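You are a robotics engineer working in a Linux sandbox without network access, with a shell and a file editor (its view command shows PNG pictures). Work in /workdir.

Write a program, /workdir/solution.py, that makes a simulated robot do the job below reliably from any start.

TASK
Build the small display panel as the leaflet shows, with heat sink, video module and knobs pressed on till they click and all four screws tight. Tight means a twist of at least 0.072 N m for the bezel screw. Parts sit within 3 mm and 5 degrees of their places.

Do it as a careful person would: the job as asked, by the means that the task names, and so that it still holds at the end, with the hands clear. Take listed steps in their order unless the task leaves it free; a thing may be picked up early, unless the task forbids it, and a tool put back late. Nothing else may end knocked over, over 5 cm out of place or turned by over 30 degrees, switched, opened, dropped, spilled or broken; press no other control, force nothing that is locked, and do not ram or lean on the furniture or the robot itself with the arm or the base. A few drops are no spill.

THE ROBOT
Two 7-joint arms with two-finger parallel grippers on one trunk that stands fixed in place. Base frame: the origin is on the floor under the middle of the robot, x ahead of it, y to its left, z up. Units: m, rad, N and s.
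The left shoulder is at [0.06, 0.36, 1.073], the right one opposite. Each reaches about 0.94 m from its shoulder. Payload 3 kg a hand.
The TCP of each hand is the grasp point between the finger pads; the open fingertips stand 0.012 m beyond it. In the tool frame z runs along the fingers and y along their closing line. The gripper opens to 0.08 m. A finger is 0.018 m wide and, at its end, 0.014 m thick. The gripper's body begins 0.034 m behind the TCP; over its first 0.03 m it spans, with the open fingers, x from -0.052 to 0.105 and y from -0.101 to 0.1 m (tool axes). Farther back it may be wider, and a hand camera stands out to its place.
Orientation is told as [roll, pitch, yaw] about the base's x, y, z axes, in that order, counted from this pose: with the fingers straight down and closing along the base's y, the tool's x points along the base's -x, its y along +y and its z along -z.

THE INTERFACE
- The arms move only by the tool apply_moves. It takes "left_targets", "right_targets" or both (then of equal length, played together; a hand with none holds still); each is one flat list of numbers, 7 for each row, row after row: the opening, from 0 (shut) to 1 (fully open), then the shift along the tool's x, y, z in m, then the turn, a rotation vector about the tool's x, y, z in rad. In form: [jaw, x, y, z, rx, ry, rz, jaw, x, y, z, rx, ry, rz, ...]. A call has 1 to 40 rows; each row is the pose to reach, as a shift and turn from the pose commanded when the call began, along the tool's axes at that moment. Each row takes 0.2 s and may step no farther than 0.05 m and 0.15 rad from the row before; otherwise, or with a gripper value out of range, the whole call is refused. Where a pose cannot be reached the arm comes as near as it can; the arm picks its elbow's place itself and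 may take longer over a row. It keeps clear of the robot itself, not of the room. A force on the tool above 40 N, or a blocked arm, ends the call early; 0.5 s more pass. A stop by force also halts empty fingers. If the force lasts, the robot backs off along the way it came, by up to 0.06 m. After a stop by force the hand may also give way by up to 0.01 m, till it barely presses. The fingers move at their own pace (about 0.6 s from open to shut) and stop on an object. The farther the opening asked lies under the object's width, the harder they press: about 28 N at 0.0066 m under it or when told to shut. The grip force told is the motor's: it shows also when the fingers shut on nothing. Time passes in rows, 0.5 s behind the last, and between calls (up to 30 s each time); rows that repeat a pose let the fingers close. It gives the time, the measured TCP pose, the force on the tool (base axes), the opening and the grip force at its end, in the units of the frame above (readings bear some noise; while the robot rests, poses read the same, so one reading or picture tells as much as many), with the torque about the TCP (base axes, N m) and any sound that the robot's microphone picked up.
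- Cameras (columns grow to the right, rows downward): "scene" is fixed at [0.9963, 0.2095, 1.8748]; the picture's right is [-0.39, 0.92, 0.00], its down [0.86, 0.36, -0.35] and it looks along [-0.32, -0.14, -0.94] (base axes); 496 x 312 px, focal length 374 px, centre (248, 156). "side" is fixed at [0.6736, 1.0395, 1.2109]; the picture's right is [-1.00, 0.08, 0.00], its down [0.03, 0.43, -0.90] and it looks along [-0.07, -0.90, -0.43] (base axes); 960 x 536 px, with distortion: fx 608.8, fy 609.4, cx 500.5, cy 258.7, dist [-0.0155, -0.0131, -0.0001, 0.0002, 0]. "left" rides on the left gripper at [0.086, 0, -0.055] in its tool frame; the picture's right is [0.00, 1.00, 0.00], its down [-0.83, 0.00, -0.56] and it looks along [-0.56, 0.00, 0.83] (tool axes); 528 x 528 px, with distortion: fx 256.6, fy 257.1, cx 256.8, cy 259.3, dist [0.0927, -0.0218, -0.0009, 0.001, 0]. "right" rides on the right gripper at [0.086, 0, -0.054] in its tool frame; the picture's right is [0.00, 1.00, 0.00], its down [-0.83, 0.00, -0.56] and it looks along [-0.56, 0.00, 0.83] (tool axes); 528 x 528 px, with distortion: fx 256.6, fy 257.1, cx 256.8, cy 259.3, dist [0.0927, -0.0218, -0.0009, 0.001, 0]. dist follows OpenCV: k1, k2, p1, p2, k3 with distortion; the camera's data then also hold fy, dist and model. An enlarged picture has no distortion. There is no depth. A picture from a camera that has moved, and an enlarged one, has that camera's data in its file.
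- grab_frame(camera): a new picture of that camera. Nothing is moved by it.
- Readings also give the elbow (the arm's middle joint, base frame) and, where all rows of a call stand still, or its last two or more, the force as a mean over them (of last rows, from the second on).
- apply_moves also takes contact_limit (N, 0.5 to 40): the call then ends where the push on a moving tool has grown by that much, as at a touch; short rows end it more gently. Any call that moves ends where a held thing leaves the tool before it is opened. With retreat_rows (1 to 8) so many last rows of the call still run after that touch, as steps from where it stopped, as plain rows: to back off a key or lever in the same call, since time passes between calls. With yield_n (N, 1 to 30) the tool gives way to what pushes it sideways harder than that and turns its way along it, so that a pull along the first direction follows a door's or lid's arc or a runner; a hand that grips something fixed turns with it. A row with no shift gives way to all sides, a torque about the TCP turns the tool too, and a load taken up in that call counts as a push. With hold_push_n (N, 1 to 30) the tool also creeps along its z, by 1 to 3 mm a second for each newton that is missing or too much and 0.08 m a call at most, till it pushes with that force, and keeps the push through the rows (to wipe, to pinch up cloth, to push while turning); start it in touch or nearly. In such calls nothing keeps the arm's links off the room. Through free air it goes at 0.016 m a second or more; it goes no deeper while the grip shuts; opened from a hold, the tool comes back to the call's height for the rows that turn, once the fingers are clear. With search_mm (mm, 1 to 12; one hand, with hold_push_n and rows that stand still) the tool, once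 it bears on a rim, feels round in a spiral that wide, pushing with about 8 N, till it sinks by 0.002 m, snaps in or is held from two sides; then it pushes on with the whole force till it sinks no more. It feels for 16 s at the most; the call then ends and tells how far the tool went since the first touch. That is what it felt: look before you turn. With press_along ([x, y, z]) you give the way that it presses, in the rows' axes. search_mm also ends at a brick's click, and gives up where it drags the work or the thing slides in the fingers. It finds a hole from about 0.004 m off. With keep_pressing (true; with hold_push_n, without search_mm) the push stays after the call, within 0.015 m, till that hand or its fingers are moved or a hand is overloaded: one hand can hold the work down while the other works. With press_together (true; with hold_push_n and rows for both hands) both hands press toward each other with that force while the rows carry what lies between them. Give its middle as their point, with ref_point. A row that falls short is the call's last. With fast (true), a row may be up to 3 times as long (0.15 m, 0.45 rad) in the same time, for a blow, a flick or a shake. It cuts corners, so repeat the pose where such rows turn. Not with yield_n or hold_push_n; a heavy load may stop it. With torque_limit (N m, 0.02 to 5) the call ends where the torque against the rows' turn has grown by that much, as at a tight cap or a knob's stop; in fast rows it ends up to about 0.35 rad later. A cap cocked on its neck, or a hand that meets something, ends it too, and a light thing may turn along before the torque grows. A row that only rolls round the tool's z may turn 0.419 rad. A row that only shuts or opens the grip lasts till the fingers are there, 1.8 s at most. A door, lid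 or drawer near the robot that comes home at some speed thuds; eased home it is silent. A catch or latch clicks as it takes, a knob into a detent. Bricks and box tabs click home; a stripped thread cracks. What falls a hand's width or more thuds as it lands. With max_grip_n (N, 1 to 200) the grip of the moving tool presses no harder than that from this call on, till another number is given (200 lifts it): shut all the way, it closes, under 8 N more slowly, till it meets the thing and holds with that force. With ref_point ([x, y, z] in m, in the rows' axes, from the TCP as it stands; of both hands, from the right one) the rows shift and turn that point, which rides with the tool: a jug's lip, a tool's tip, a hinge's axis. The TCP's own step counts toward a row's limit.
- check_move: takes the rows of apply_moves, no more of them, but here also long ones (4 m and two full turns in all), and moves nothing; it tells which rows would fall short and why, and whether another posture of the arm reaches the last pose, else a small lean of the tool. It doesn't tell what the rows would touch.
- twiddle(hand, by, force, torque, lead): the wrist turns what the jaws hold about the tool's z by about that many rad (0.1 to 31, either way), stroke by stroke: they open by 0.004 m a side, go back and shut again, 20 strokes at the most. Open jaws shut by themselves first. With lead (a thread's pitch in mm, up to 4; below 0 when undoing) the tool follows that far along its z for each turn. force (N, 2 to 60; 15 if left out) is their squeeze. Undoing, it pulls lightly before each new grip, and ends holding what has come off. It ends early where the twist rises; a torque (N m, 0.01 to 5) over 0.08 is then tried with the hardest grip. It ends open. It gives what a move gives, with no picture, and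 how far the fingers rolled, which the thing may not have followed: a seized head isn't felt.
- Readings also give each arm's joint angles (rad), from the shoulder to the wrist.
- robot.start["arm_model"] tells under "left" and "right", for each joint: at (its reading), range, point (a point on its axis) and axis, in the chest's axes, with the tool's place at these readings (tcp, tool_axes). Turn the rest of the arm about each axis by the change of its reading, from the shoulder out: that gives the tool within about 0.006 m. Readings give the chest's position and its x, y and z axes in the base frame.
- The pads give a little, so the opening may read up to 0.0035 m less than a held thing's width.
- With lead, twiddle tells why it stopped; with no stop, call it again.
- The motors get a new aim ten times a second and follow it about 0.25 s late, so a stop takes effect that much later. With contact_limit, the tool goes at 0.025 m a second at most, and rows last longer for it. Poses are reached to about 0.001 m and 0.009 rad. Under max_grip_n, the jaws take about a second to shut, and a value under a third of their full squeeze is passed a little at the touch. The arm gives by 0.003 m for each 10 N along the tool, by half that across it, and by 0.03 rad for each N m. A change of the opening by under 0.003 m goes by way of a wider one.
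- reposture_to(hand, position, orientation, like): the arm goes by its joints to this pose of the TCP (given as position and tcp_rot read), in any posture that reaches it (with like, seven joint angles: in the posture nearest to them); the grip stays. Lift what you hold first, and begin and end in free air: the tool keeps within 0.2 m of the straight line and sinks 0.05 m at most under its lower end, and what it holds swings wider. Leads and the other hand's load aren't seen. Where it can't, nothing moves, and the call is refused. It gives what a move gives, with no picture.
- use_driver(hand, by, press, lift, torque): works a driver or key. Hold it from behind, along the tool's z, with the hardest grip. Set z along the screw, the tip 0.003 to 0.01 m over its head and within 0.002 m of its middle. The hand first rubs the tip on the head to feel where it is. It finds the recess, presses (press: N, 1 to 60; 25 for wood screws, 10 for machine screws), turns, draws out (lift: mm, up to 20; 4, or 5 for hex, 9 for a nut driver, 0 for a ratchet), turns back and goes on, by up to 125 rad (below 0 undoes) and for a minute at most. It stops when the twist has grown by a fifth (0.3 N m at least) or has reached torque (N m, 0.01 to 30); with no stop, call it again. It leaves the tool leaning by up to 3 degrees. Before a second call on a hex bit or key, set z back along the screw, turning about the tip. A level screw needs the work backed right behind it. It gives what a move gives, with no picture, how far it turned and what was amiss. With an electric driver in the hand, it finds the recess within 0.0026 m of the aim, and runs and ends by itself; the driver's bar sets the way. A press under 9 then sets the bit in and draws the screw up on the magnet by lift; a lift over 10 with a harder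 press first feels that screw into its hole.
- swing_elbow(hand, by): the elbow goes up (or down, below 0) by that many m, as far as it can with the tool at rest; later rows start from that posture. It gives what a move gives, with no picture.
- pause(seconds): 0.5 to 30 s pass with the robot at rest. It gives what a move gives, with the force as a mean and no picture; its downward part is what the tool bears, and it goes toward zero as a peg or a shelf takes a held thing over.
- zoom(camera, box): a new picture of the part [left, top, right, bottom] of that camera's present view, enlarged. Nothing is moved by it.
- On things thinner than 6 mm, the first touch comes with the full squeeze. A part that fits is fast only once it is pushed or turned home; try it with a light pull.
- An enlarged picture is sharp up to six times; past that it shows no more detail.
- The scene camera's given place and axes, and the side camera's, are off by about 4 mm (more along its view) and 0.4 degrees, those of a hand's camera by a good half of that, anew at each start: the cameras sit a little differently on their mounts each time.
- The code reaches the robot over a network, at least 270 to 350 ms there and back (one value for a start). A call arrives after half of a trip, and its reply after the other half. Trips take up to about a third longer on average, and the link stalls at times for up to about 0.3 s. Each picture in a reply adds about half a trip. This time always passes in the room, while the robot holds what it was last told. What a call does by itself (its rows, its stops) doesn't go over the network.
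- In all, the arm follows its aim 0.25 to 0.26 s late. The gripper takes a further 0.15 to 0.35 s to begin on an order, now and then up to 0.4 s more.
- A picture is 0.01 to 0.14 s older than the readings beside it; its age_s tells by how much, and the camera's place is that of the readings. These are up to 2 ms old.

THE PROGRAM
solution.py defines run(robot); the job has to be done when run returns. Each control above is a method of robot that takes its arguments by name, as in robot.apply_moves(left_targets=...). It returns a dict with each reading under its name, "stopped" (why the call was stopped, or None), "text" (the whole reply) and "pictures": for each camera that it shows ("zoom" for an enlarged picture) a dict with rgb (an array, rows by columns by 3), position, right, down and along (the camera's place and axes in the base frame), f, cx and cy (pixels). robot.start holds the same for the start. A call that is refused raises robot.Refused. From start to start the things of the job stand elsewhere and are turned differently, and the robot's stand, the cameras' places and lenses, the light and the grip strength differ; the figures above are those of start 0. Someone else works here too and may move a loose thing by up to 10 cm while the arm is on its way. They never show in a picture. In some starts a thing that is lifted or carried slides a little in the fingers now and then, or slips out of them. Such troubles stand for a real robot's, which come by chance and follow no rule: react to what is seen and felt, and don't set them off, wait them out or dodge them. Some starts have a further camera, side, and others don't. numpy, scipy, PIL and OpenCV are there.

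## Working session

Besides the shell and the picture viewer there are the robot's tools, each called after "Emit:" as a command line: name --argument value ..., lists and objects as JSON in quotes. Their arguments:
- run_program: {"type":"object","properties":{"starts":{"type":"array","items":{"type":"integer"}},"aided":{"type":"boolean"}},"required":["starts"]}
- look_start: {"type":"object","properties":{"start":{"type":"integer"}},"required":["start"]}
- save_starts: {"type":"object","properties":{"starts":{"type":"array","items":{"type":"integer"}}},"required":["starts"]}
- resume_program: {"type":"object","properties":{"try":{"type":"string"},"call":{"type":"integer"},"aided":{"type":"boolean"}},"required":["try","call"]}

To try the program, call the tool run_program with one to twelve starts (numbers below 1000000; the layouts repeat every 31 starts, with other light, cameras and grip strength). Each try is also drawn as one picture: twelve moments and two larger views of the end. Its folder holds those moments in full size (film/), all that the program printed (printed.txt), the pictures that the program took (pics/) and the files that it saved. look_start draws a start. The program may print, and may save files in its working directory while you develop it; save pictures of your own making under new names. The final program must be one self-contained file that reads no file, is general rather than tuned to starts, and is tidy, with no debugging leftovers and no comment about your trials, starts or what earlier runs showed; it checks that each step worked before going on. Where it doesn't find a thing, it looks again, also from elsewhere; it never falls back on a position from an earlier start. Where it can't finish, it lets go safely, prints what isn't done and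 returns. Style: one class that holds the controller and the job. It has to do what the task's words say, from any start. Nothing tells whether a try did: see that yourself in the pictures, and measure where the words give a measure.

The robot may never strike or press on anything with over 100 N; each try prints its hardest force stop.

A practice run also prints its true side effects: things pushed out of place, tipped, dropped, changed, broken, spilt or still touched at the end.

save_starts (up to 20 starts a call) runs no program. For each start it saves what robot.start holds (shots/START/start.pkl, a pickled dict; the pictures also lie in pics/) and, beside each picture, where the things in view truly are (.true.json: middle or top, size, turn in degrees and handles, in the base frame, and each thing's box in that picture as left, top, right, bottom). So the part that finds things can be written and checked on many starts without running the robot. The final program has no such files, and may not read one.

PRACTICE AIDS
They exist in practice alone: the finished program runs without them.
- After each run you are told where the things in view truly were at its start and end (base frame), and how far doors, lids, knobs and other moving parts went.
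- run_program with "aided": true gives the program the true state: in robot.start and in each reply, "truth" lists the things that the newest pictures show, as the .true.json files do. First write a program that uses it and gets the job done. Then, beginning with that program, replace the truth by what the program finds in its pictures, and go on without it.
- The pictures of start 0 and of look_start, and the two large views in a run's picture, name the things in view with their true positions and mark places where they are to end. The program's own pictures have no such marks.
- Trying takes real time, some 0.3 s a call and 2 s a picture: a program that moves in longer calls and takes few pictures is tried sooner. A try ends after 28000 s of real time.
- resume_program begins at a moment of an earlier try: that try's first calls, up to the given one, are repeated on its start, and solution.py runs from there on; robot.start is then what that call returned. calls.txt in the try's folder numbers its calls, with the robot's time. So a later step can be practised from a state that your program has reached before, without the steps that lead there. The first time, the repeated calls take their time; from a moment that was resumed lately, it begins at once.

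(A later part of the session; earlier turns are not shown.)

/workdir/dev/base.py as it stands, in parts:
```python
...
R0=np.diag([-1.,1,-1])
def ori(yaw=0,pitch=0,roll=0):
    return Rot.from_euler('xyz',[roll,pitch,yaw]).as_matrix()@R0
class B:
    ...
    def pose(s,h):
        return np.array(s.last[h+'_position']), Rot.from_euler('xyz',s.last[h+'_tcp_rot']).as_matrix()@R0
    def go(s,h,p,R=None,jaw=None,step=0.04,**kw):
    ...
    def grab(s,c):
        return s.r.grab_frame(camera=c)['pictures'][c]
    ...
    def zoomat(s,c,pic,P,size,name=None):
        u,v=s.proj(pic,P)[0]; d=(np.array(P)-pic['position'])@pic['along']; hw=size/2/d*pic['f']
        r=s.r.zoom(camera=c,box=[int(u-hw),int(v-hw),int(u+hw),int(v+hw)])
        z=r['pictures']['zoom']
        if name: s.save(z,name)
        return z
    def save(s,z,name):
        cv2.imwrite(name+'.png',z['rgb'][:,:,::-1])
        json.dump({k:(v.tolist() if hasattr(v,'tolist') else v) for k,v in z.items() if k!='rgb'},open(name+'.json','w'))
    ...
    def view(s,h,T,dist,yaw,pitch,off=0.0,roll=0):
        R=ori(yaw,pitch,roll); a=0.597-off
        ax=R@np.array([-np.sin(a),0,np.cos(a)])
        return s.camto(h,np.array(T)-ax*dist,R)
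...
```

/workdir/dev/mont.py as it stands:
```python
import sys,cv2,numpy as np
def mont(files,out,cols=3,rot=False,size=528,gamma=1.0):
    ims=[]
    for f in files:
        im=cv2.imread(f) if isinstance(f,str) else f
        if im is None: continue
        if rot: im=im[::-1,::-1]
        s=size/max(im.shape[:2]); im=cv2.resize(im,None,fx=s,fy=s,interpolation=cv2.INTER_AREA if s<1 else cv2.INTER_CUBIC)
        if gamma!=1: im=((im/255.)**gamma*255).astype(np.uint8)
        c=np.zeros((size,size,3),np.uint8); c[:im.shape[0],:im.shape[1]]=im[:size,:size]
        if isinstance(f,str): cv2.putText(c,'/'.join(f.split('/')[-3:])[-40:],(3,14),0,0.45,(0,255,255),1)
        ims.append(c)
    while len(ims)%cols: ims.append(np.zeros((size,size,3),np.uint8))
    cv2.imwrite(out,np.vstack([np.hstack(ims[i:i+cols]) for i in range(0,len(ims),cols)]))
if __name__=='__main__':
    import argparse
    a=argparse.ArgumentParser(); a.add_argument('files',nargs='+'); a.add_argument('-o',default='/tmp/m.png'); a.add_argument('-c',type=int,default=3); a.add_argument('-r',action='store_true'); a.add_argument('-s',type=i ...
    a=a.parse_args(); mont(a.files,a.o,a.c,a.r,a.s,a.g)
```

View /tmp/m1.png

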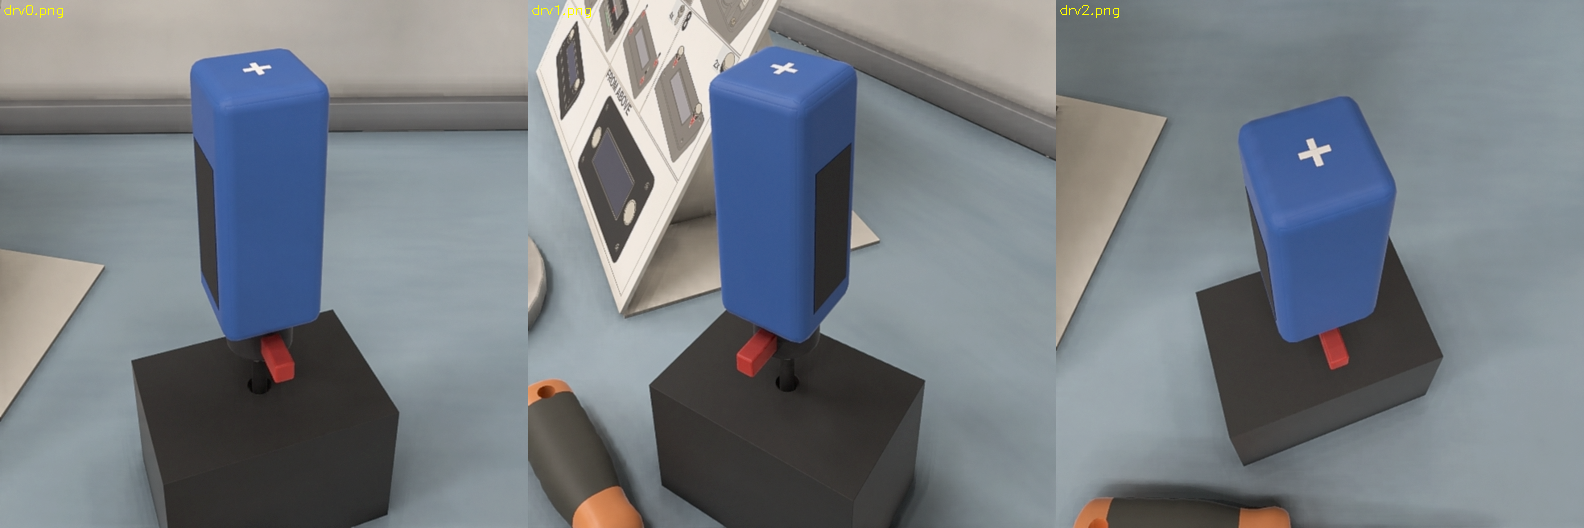

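View /tmp/m2.png

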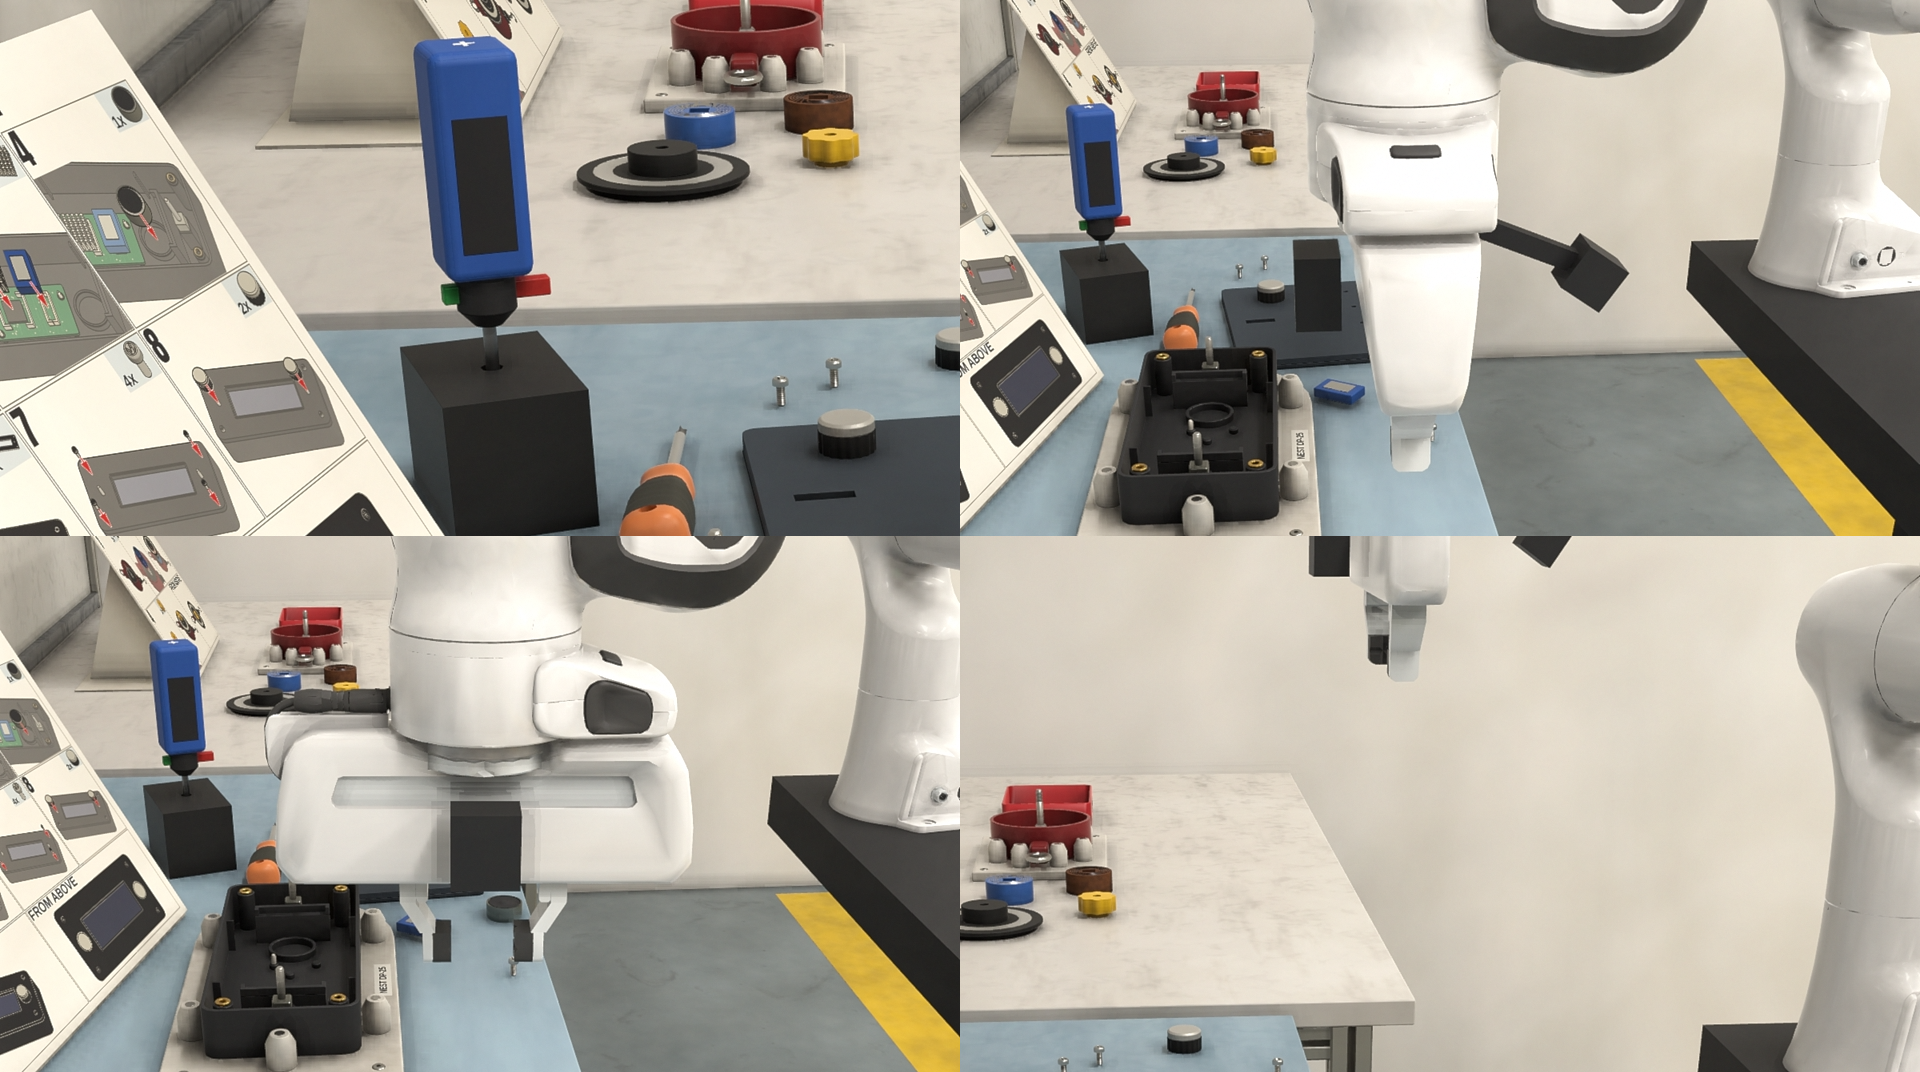

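View /tmp/m3.png

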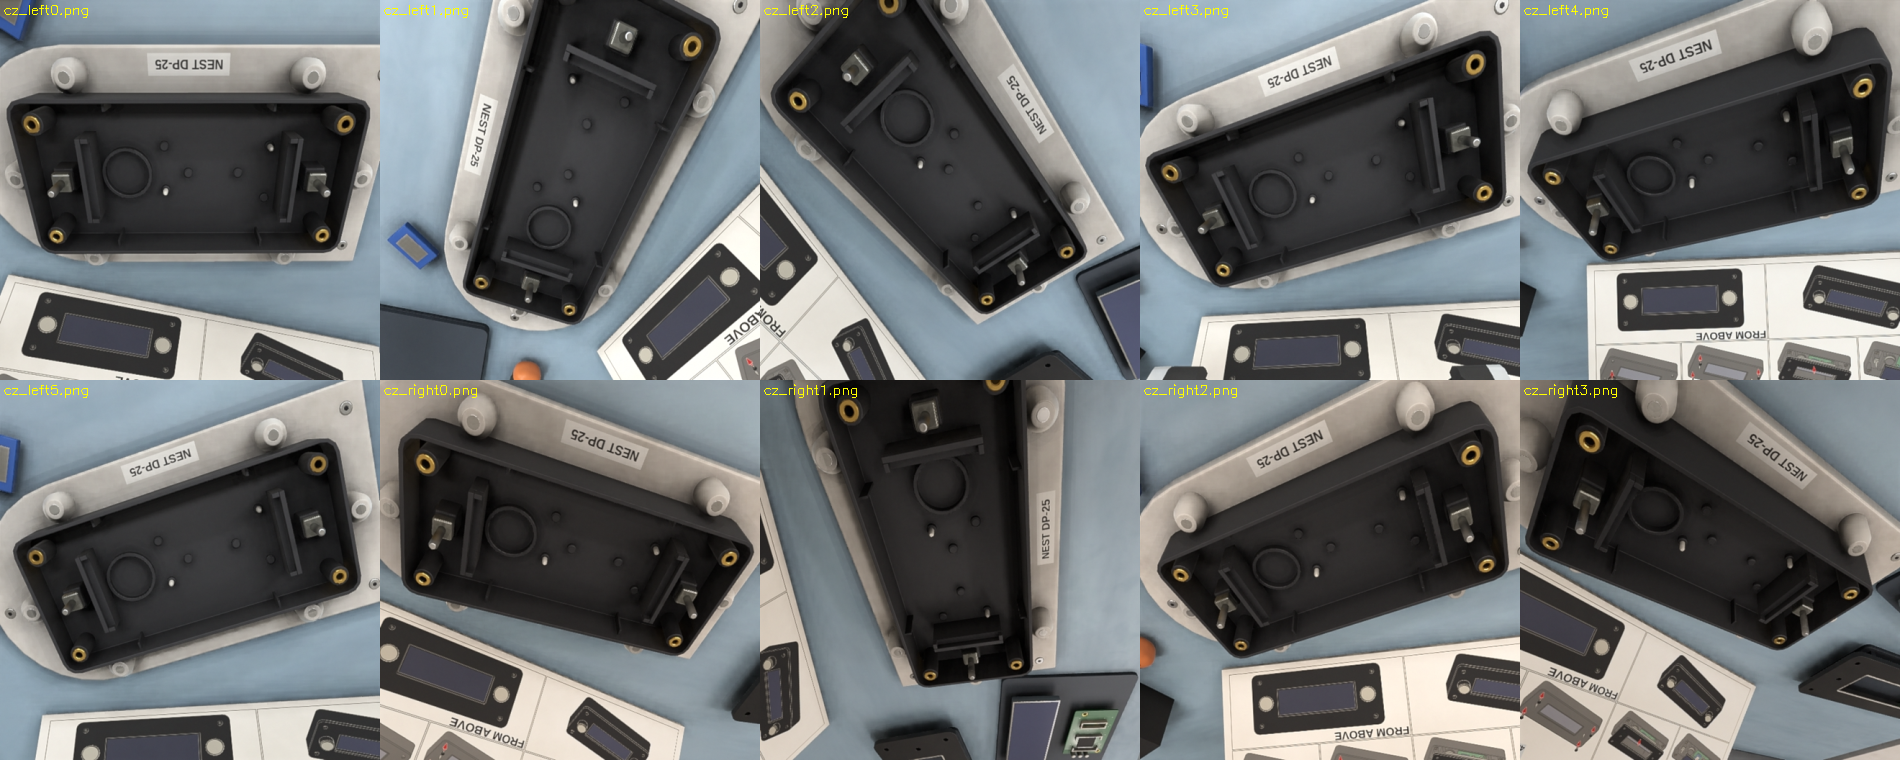

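```bash
cd /workdir; cat > dev/vis.py <<'EOF'
import numpy as np, cv2, json
from scipy.spatial.transform import Rotation as Rot
from scipy.optimize import least_squares
from scipy import ndimage as ndi
np.set_printoptions(precision=4,suppress=True,linewidth=200)
class V:
    def __init__(s,name,corr=np.zeros(6)):
        d=json.load(open(name+'.json')); s.img=cv2.imread(name+'.png')[:,:,::-1].copy()
        M=np.array([d['right'],d['down'],d['along']]).T; u,_,vt=np.linalg.svd(M); s.R0=u@vt; s.C0=np.array(d['position'])
        s.f=d['f'];s.c=np.array([d['cx'],d['cy']]); s.d=d
        if 'dist' in d:
            K=np.array([[d['f'],0,d['cx']],[0,d['fy'],d['cy']],[0,0,1]]);K2=K.copy();K2[1,1]=d['f']
            s.img=cv2.undistort(s.img,K,np.array(d['dist']),None,K2)
        s.set(corr)
    def set(s,corr):
        s.R=s.R0@Rot.from_rotvec(corr[3:6]).as_matrix(); s.C=s.C0+s.R0@corr[:3]; s.k=1+(corr[6] if len(corr)>6 else 0)
        return s
    def proj(s,P):
        q=(np.atleast_2d(P)-s.C)@s.R; return q[:,:2]/q[:,2:]*s.f*s.k+s.c
    def ray(s,uv):
        uv=np.atleast_2d(uv); d=np.c_[(uv-s.c)/s.f/s.k,np.ones(len(uv))]@s.R.T; return d/np.linalg.norm(d,axis=1)[:,None]
    def onz(s,uv,z):
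        d=s.ray(uv); return s.C+d*((z-s.C[2])/d[:,2])[:,None]
    def ortho(s,c,z,size,res,yaw=0):
        n=(int(size[0]/res),int(size[1]/res))
        a,b=np.meshgrid((np.arange(n[0])-(n[0]-1)/2)*res,-(np.arange(n[1])-(n[1]-1)/2)*res)
        P=np.stack([c[0]+a*np.cos(yaw)-b*np.sin(yaw),c[1]+a*np.sin(yaw)+b*np.cos(yaw),np.full_like(a,z)],-1)
        uv=s.proj(P.reshape(-1,3)).reshape(n[1],n[0],2).astype(np.float32)
        return cv2.remap(s.img,uv,None,cv2.INTER_CUBIC)
def tri(vs,uvs):
    A=np.zeros((3,3));b=np.zeros(3)
    for v,uv in zip(vs,uvs):
        d=v.ray(uv)[0];M=np.eye(3)-np.outer(d,d);A+=M;b+=M@v.C
    return np.linalg.solve(A,b)
def circle(v,c,z,r,chan,sign,rng=0.0012,it=3):
    c=np.array(c[:2],float)
    th=np.linspace(0,2*np.pi,72,endpoint=False);u=np.c_[np.cos(th),np.sin(th)]
    for _ in range(it):
        rr=r+np.linspace(-rng,rng,61)
        P=c+u[:,None]*rr[None,:,None]; P=np.concatenate([P,np.full(P.shape[:2]+(1,),z)],2)
        uv=v.proj(P.reshape(-1,3)); pr=ndi.map_coordinates(chan,[uv[:,1],uv[:,0]],order=3).reshape(72,61)
        g=sign*ndi.gaussian_filter1d(pr,3,axis=1,order=1); e=rr[g.argmax(1)]
        x=least_squares(lambda x:(u@x[:2]+x[2]-e)*1e3,[0,0,r],loss='cauchy',f_scale=0.1).x
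        c=c+x[:2]; r=x[2]
    return c,r
EOF
cat > dev/cal0.py <<'EOF'
from vis import *
names=[f'left{i}' for i in range(6)]+[f'right{i}' for i in range(4)]
vs=[V('/workdir/runs/004_start0/cz_'+n) for n in names]
obs=[]
for j,v in enumerate(vs):
    im=v.img.astype(float); g=im[:,:,0]-im[:,:,2]
    m=(g>0.3*im[:,:,0])&(im[:,:,0]>70)&(im[:,:,1]>0.68*im[:,:,0])
    m=ndi.binary_fill_holes(ndi.binary_closing(m,iterations=2)); l,n=ndi.label(m)
    for i in range(1,n+1):
        if (l==i).sum()<60: continue
        y,x=ndi.center_of_mass(l==i); P=v.onz([x,y],0.792)[0]
        if min(x,y)<16 or abs(abs(P[0]-0.745)-0.042)>0.01 or abs(abs(P[1]-0.09)-0.108)>0.01: continue
        c,r=circle(v,P,0.792,0.0048,g,-1)
        k=int(P[0]>0.745)*2+int(P[1]>0.09)
        obs.append((j,k,v.proj([*c,0.792])[0]))
        if j==0: print(c,r,v.f,v.c)
def res(x,nf):
    P=x[:12].reshape(4,3); o=[]
    for j,k,uv in obs:
        c=x[12:12+nf] if j<6 else x[12+nf:]
        o+=list(vs[j].set(c).proj(P[k])[0]-uv)
    return np.array(o)
for nf in(7,6):
    x0=np.r_[np.array([[0.745+a*0.042,0.09+b*0.108,0.792] for a in(-1,1) for b in(-1,1)]).ravel(),np.zeros(2*nf)]
    r=least_squares(res,x0,args=(nf,),x_scale=1e-3)
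    sd=np.sqrt(np.diag(np.linalg.inv(r.jac.T@r.jac)))*r.fun.std()
    print(r.x[:12].reshape(4,3)*1e3,'\n',r.x[12:].reshape(2,-1)*1e3,'\nsd',sd[:3]*1e3,sd[12:].reshape(2,-1)*1e3,r.fun.std(),res(x0,nf).std())
print(np.c_[[o[:2] for o in obs],r.fun.reshape(-1,2)].T.round(2))
np.save('/workdir/dev/cal0.npy',r.x[12:].reshape(2,6))
EOF
cd dev; python3 cal0.py
```

```text
[0.7019 0.1981] 0.005540928330629256 516.7 [268.7 413.9]
[ 0.7027 -0.0217] 0.005590827213424185 516.7 [268.7 413.9]
[0.7865 0.1984] 0.005573369519286633 516.7 [268.7 413.9]
[ 0.7876 -0.0215] 0.005590977324953573 516.7 [268.7 413.9]
[[702.531  -19.4216 792.8498]
 [701.5556 199.381  792.5096]
 [786.8205 -19.1256 792.7681]
 [786.0827 199.9179 792.1708]] 
 [[ 0.5079 -0.5789  1.7588 -0.5893  3.2191  0.8046 -4.8309]
 [-1.8399 -2.1663 -0.7064  2.2918  2.1957  1.621   2.0036]] 
sd [0.2812 0.3239 0.2103] [[0.262  0.3155 0.4056 0.7318 0.652  1.9765 2.6226]
 [0.4505 0.4956 0.8997 1.4048 1.5902 1.6849 2.5851]] 0.25977415432490125 3.7459439759393605
[[702.7429 -18.882  792.9352]
 [701.7462 198.9442 792.541 ]
 [786.6458 -18.5842 792.8057]
 [785.9313 199.4469 792.2069]] 
 [[ 0.4571 -0.7771  1.7665 -0.1364  3.3863  0.9116]
 [-1.9482 -2.5821  1.0874  2.0474  2.5764  1.7793]] 
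sd [0.2384 0.2048 0.2131] [[0.2687 0.3112 0.42   0.6584 0.6676 2.0464]
 [0.4618 0.4381 0.4671 1.2175 1.6404 1.7434]] 0.26943276607713323 3.7459439759393605
[[ 0.    0.    0.    0.    1.    1.    1.    2.    2.    2.    3.    3.    3.    3.    4.    4.    4.    4.    5.    5.    5.    5.    6.    6.    6.    6.    7.    7.    7.    8.    8.    8.
   8.    9.    9.    9.    9.  ]
 [ 1.    0.    3.    2.    3.    0.    2.    2.    1.    3.    1.    0.    3.    2.    1.    0.    3.    2.    1.    0.    3.    2.    0.    1.    2.    3.    2.    1.    3.    1.    3.    0.
   2.    0.    2.    1.    3.  ]
 [ 0.45  0.16  0.2   0.34 -0.37 -0.32 -0.52  0.39  0.46  0.16  0.06 -0.03 -0.06  0.25 -0.22 -0.53  0.06 -0.33 -0.03 -0.2   0.05  0.02  0.27  0.32  0.08 -0.08 -0.32 -0.87 -0.33  0.03  0.33  0.25
   0.15  0.07 -0.18 -0.05  0.16]
 [-0.09  0.18 -0.01 -0.07 -0.08 -0.19 -0.02 -0.18 -0.35 -0.59 -0.16 -0.03  0.19 -0.19  0.42 -0.01  0.21  0.3  -0.04  0.2   0.1   0.21  0.32 -0.05  0.18  0.13  0.07 -0.65 -0.09  0.02  0.09  0.19
   0.41 -0.27 -0.35  0.02 -0.02]]
```

```bash
cd /workdir; cat dev/base.py > solution.py; cat >> solution.py <<'EOF'
def run(robot):
    b=B(robot)
    H=np.array([0.745,0.09,0.77])
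    for i,(d,y,p,o) in enumerate([(0.22,-0.3,0.15,0.4),(0.24,-1.3,-0.3,0.3),(0.24,0.9,-0.3,0.3),(0.24,-0.3,-0.45,0.3)]):
        b.view('left',H,d,y,p,o); pic=b.grab('left')
        b.zoomat('left',pic,H+[0,0.075,0.015],0.11,f'ha{i}')
        b.zoomat('left',pic,H+[0,-0.06,0.015],0.12,f'hb{i}')
    b.go('left',[0.62,0.3,1.0],ori(0,0))
    for i,(d,y,p,o) in enumerate([(0.18,0,0.2,0.35),(0.2,-1.3,-0.3,0.3),(0.2,1.2,-0.3,0.3)]):
        T=[0.611,0.381,0.758]
        b.view('left',T,d,y,p,o); pic=b.grab('left')
        b.zoomat('left',pic,T,0.125,f'bo{i}')
        b.zoomat('left',pic,[0.69,0.371,0.76],0.19,f'di{i}')
    for i,(d,y,p,o) in enumerate([(0.28,0,0.0,0.35),(0.3,-1.2,-0.3,0.3),(0.3,0,-0.6,0.3)]):
        T=[0.83,0.459,0.762]
        b.view('left',T,d,y,p,o); pic=b.grab('left')
        b.zoomat('left',pic,T,0.30,f'be{i}')
        b.zoomat('left',pic,np.array(T)+[0.009,-0.09,0],0.14,f'bf{i}')
    b.go('left',[0.60,0.62,0.85],ori(0,0))
    for j in (1,0.5,0.12,0):
        robot.apply_moves(left_targets=[j,0,0,0,0,0,0]*5)
        r=robot.pause(seconds=0.5); print(j,r['left_gripper_width'],r['left_grip_force'],r['left_position'],r['left_tcp_rot'])
        w=int(45+j*110)
        b.save(robot.zoom(camera='left',box=[257-w,370-w,257+w,370+w])['pictures']['zoom'],f'fi{int(j*100)}')
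    print(r['text'])
    for t in (0.5,0.5,0.5,0.5,3,3,3,3):
        r=robot.pause(seconds=t); print(t,r['left_ft_force'],r['left_moment'],r['left_position'],r['left_tcp_rot'],[v for k,v in r.items() if 'mean' in k])
    # one hand looks at the other
    b.go('left',[0.55,0.05,0.92],ori(0,0),jaw=0.3)
    b.go('right',[0.55,-0.25,1.0],ori(1.57,0))
    b.view('right',[0.55,0.05,0.93],0.28,1.57,-1.1,0.35); pic=b.grab('right'); print(b.pose('left'))
    b.zoomat('right',pic,[0.53,0.05,0.96],0.2,'ga0');b.zoomat('right',pic,[0.55,0.05,0.93],0.09,'ga1')
    b.go('left',[0.55,0.05,0.92],ori(-1.57,0),jaw=0.3); print(b.pose('left'),b.last['left_gripper_width'])
    b.zoomat('right',pic,[0.55,0.05,0.96],0.23,'gb0');b.zoomat('right',pic,[0.55,0.05,0.93],0.09,'gb1')
    b.go('left',[0.55,0.3,1.0],ori(0,0),jaw=0.3)
    b.go('right',[0.5,-0.2,1.0],ori(0.5,-0.5))
    T=[0.631,-0.03,0.747]
    b.view('right',T,0.16,0.3,0.2,0.35); pic=b.grab('right'); b.zoomat('right',pic,T,0.06,'vi0')
    b.go('right',[0.45,-0.03,0.9],ori(0,-0.5))
    b.view('right',T,0.28,0,-1.1,0.3); pic=b.grab('right'); b.zoomat('right',pic,T,0.06,'vi1');b.zoomat('right',pic,[0.551,-0.069,0.747],0.06,'sp1');b.zoomat('right',pic,[0.557,0.061,0.748],0.04,'sc1')
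EOF
```

```text
(no output)
```

Emit:
run_program --starts '[0]'

```text
start 0: the program ran to its end; ended at 128 s after 82 calls; force stops 0; side effects: none; picture: runs/005_start0/film.png
truly, at the start (base frame, m): main board middle [0.611, 0.381, 0.758], turned -98.0 degrees; round speaker middle [0.551, -0.069, 0.747], turned -165.0 degrees; display module middle [0.69, 0.371, 0.758], turned -98.0 degrees; panel bezel middle [0.83, 0.459, 0.762], turned -84.0 degrees; heat sink middle [0.561, -0.269, 0.752], turned -49.0 degrees; video module middle [0.631, -0.03, 0.747], turned -123.0 degrees; bezel screw middle [0.701, -0.425, 0.748], turned -65.0 degrees; bezel screw middle [0.557, 0.061, 0.748], turned 27.0 degrees; bezel screw middle [0.73, -0.394, 0.748], turned -153.0 degrees; bezel screw middle [0.554, -0.379, 0.748], turned 143.0 degrees; control knob middle [0.693, -0.285, 0.76], turned 97.0 degrees; control knob middle [0.628, -0.463, 0.749], turned -59.0 degrees; display rest middle [0.65, 0.376, 0.746], turned -98.0 degrees; small parts board middle [0.657, -0.224, 0.745], turned -83.0 degrees; panel housing middle [0.745, 0.09, 0.784], turned -90.0 degrees; electric cross screwdriver middle [0.864, -0.252, 0.899], turned -71.0 degrees
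truly, at the end (base frame, m): main board middle [0.611, 0.381, 0.758], turned -98.0 degrees; round speaker middle [0.551, -0.069, 0.747], turned -165.0 degrees; display module middle [0.69, 0.371, 0.758], turned -98.0 degrees; panel bezel middle [0.83, 0.459, 0.762], turned -84.0 degrees; heat sink middle [0.561, -0.269, 0.752], turned -49.0 degrees; video module middle [0.631, -0.03, 0.747], turned -123.0 degrees; bezel screw middle [0.557, 0.061, 0.748], turned 27.0 degrees; bezel screw middle [0.73, -0.394, 0.748], turned -153.0 degrees; control knob middle [0.693, -0.285, 0.76], turned 97.0 degrees; control knob middle [0.628, -0.463, 0.749], turned -59.0 degrees; display rest middle [0.65, 0.376, 0.746], turned -98.0 degrees; small parts board middle [0.657, -0.224, 0.745], turned -83.0 degrees; panel housing middle [0.745, 0.09, 0.784], turned -90.0 degrees; cross screwdriver middle [0.782, -0.24, 0.755], turned -90.0 degrees; bezel rest middle [0.83, 0.459, 0.749], turned -84.0 degrees
truly, parts that move: way bar (green end pushed in: it drives in; red: o slides from -5 (shut) to 5 (open) mm: 5 at the start, 5 to 5 on the way, 5 at the end; electric cross screwdriver shaft turns from 0 (shut) to 360 (open) degrees: 0 at the start, 0 to 0 on the way, 0 at the end
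1 0.0798 0.0 [0.6013, 0.6194, 0.8505] [0.003, 0.004, -0.005]
0.5 0.0401 0.1 [0.6013, 0.6194, 0.8505] [0.003, 0.004, -0.005]
0.12 0.01 0.0 [0.6013, 0.6194, 0.8505] [0.003, 0.004, -0.005]
0 0.0 21.7 [0.6013, 0.6194, 0.8505] [0.003, 0.004, -0.005]
time_s: 70.4
left_position: [0.6013, 0.6194, 0.8505]
left_tcp_rot: [0.003, 0.004, -0.005]
left_ft_force: [-0.1, 0.4, -0.2]
left_mean force: [0.21, 0.09, -0.16]
left_moment: [0.01, 0.02, 0.0]
left_gripper_width: 0.0
left_grip_force: 21.7
left_joint angles: [-0.222, 0.485, -0.227, 2.028, 0.166, 0.648, -0.56]
left_elbow: [0.2682, 0.4268, 1.317]
right_position: [0.501, -0.1623, 1.0926]
right_tcp_rot: [0.0, 0.0, 0.0]
right_ft_force: [0.7, -1.0, -0.6]
right_mean force: [0.23, 0.16, -0.1]
right_moment: [-0.01, -0.02, 0.02]
right_gripper_width: 0.0802
right_grip_force: 0.1
right_joint angles: [0.3, -0.209, 0.115, 2.248, 0.026, 1.103, 0.4]
right_elbow: [0.0713, -0.345, 1.3985]
chest position: [0.0001, 0.0001, 1.0732]
chest axes: [[1.0, 0.0, 0.0], [0.0, 1.0, 0.0], [0.0, 0.0, 1.0]]
0.5 [-0.1, 0.5, -1.3] [0.01, 0.01, 0.02] [0.6013, 0.6194, 0.8505] [0.003, 0.004, -0.005] [[-0.08, 0.19, -0.33], [0.25, -0.07, -0.24]]
0.5 [0.2, 0.0, -0.3] [0.01, 0.0, 0.01] [0.6013, 0.6194, 0.8505] [0.003, 0.004, -0.005] [[0.06, 0.11, -0.2], [-0.12, -0.1, -0.03]]
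0.5 [0.4, 1.2, 0.2] [0.02, 0.02, 0.02] [0.6013, 0.6194, 0.8505] [0.003, 0.004, -0.005] [[0.2, 0.18, -0.13], [-0.28, -0.15, -0.01]]
0.5 [0.4, 0.3, 0.1] [-0.01, 0.03, 0.01] [0.6013, 0.6194, 0.8505] [0.003, 0.004, -0.005] [[0.27, -0.02, 0.18], [-0.14, 0.17, -0.06]]
3 [-0.3, -0.2, 0.4] [-0.02, 0.0, -0.04] [0.6013, 0.6194, 0.8505] [0.003, 0.004, -0.005] [[-0.15, 0.02, 0.1], [0.0, 0.06, 0.08]]
3 [0.4, 0.0, -0.6] [0.0, 0.01, 0.03] [0.6013, 0.6194, 0.8505] [0.003, 0.004, -0.005] [[-0.06, -0.04, -0.09], [0.05, 0.08, 0.03]]
3 [0.2, -0.1, 0.0] [0.02, -0.03, -0.03] [0.6013, 0.6194, 0.8506] [0.003, 0.004, -0.005] [[-0.02, 0.01, -0.07], [0.03, -0.19, -0.02]]
3 [-0.5, 0.7, 0.7] [-0.04, -0.04, 0.01] [0.6013, 0.6194, 0.8505] [0.003, 0.004, -0.005] [[-0.15, -0.12, -0.01], [-0.18, -0.07, 0.01]]
(array([0.5492, 0.0516, 0.9201]), array([[-9.99998000e-01,  1.99999467e-03, -3.99999467e-06],
       [ 1.99999867e-03,  9.99996000e-01, -1.99999467e-03],
       [ 4.23516474e-22, -1.99999867e-03, -9.99998000e-01]]))
(array([0.5515, 0.0487, 0.9196]), array([[-0.00179632,  0.9999964 ,  0.00199461],
       [ 0.99999389,  0.00179032,  0.00300358],
       [ 0.003     ,  0.00199999, -0.9999935 ]])) 0.0238
```

```bash
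cd /workdir; cd runs/005_start0; python3 ../../dev/mont.py fi100.png fi12.png fi0.png ga0.png ga1.png gb0.png gb1.png vi1.png sp1.png sc1.png bf2.png bf0.png -r -g 0.7 -c 4 -s 460 -o /tmp/m1.png
```

```text
(no output)
```

View /tmp/m1.png

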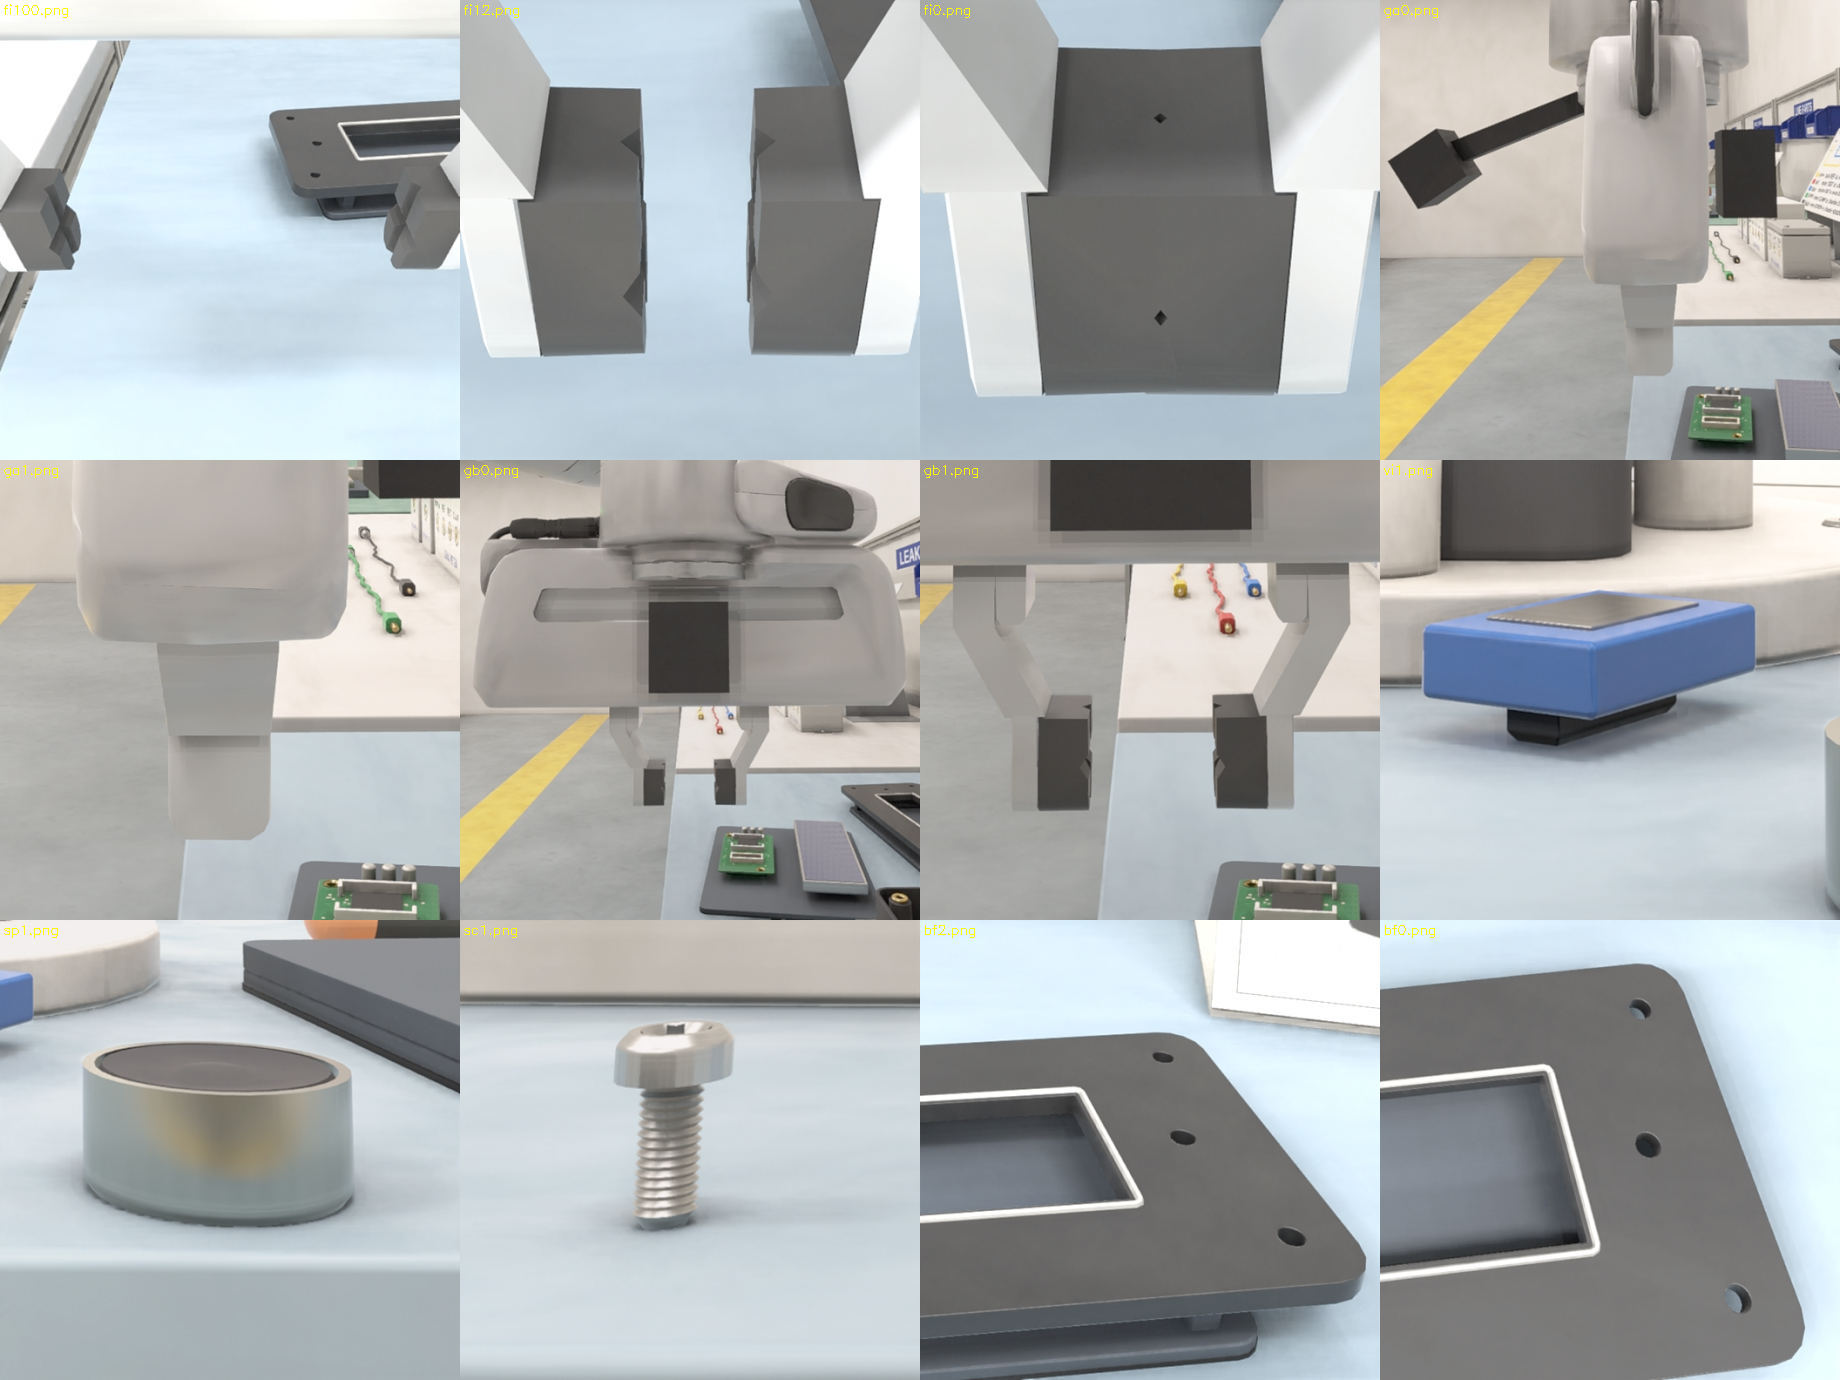

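```bash
cd /workdir/dev; cat >> vis.py <<'EOF'
def grid(im,res,step=0.01,gamma=0.6):
    im=np.ascontiguousarray(((im/255.)**gamma*255).astype(np.uint8)[:,:,::-1]); h,w=im.shape[:2]; o=im.copy()
    for k in range(-20,21):
        x=int(round((w-1)/2+k*step/res)); y=int(round((h-1)/2-k*step/res))
        cv2.line(o,(x,0),(x,h),(0,0,255),1); cv2.line(o,(0,y),(w,y),(0,0,255),1)
    im=cv2.addWeighted(im,0.75,o,0.25,0)
    for k in range(-20,21):
        x=int(round((w-1)/2+k*step/res)); y=int(round((h-1)/2-k*step/res))
        cv2.putText(im,str(int(round(k*step*1000))),(x,12),0,0.35,(0,255,255),1); cv2.putText(im,str(int(round(k*step*1000))),(0,y),0,0.35,(0,255,255),1)
    return im
def sweep(vs,c,zs,size=0.008,res=0.0001):
    out=[]
    for z in zs:
        ims=[v.ortho(c,z,(size,size),res).astype(float).mean(2) for v in vs]
        ims=[ndi.gaussian_gradient_magnitude(i,2) for i in ims]
        ims=[(i-i.mean())/(i.std()+1e-6) for i in ims]
        out.append((np.mean(ims,0)**2).mean())
    return zs[int(np.argmax(out))],max(out)
EOF
python3 - <<'EOF'
from vis import *
cal=np.load('cal0.npy'); D='/workdir/runs/005_start0/'
ha=[V(D+f'ha{i}',cal[0]) for i in range(4)];hb=[V(D+f'hb{i}',cal[0]) for i in range(4)]
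H=np.array([0.7443,0.0902]); yaw=-np.pi/2+0.0035
def W(x,y,c=H,yaw=yaw): return c+np.array([x*np.cos(yaw)-y*np.sin(yaw),x*np.sin(yaw)+y*np.cos(yaw)])/1e3
a=grid(ha[0].ortho(W(-70,0),0.786,(0.11,0.11),0.0002,yaw),0.0002,gamma=0.5)
b=grid(hb[0].ortho(W(60,0),0.764,(0.11,0.11),0.0002,yaw),0.0002,gamma=0.5)
c=cv2.resize(((ha[2].img/255.)**0.5*255).astype(np.uint8)[::-1,::-1,::-1],(550,550))
bo=[V(D+f'bo{i}',cal[0]) for i in range(3)]
d=grid(bo[0].ortho([0.611,0.381],0.756,(0.11,0.07),0.11/825.1,np.radians(-98)),0.11/825,gamma=1)
e=grid(bo[0].ortho([0.611,0.381],0.761,(0.11,0.07),0.11/825.1,np.radians(-98)),0.11/825,gamma=1)
print(a.shape,d.shape)
cv2.imwrite('/tmp/m1.png',np.vstack([np.hstack([a,b,c]),np.hstack([d,e])]))
EOF
```

```text
(550, 550, 3) (525, 825, 3)
```

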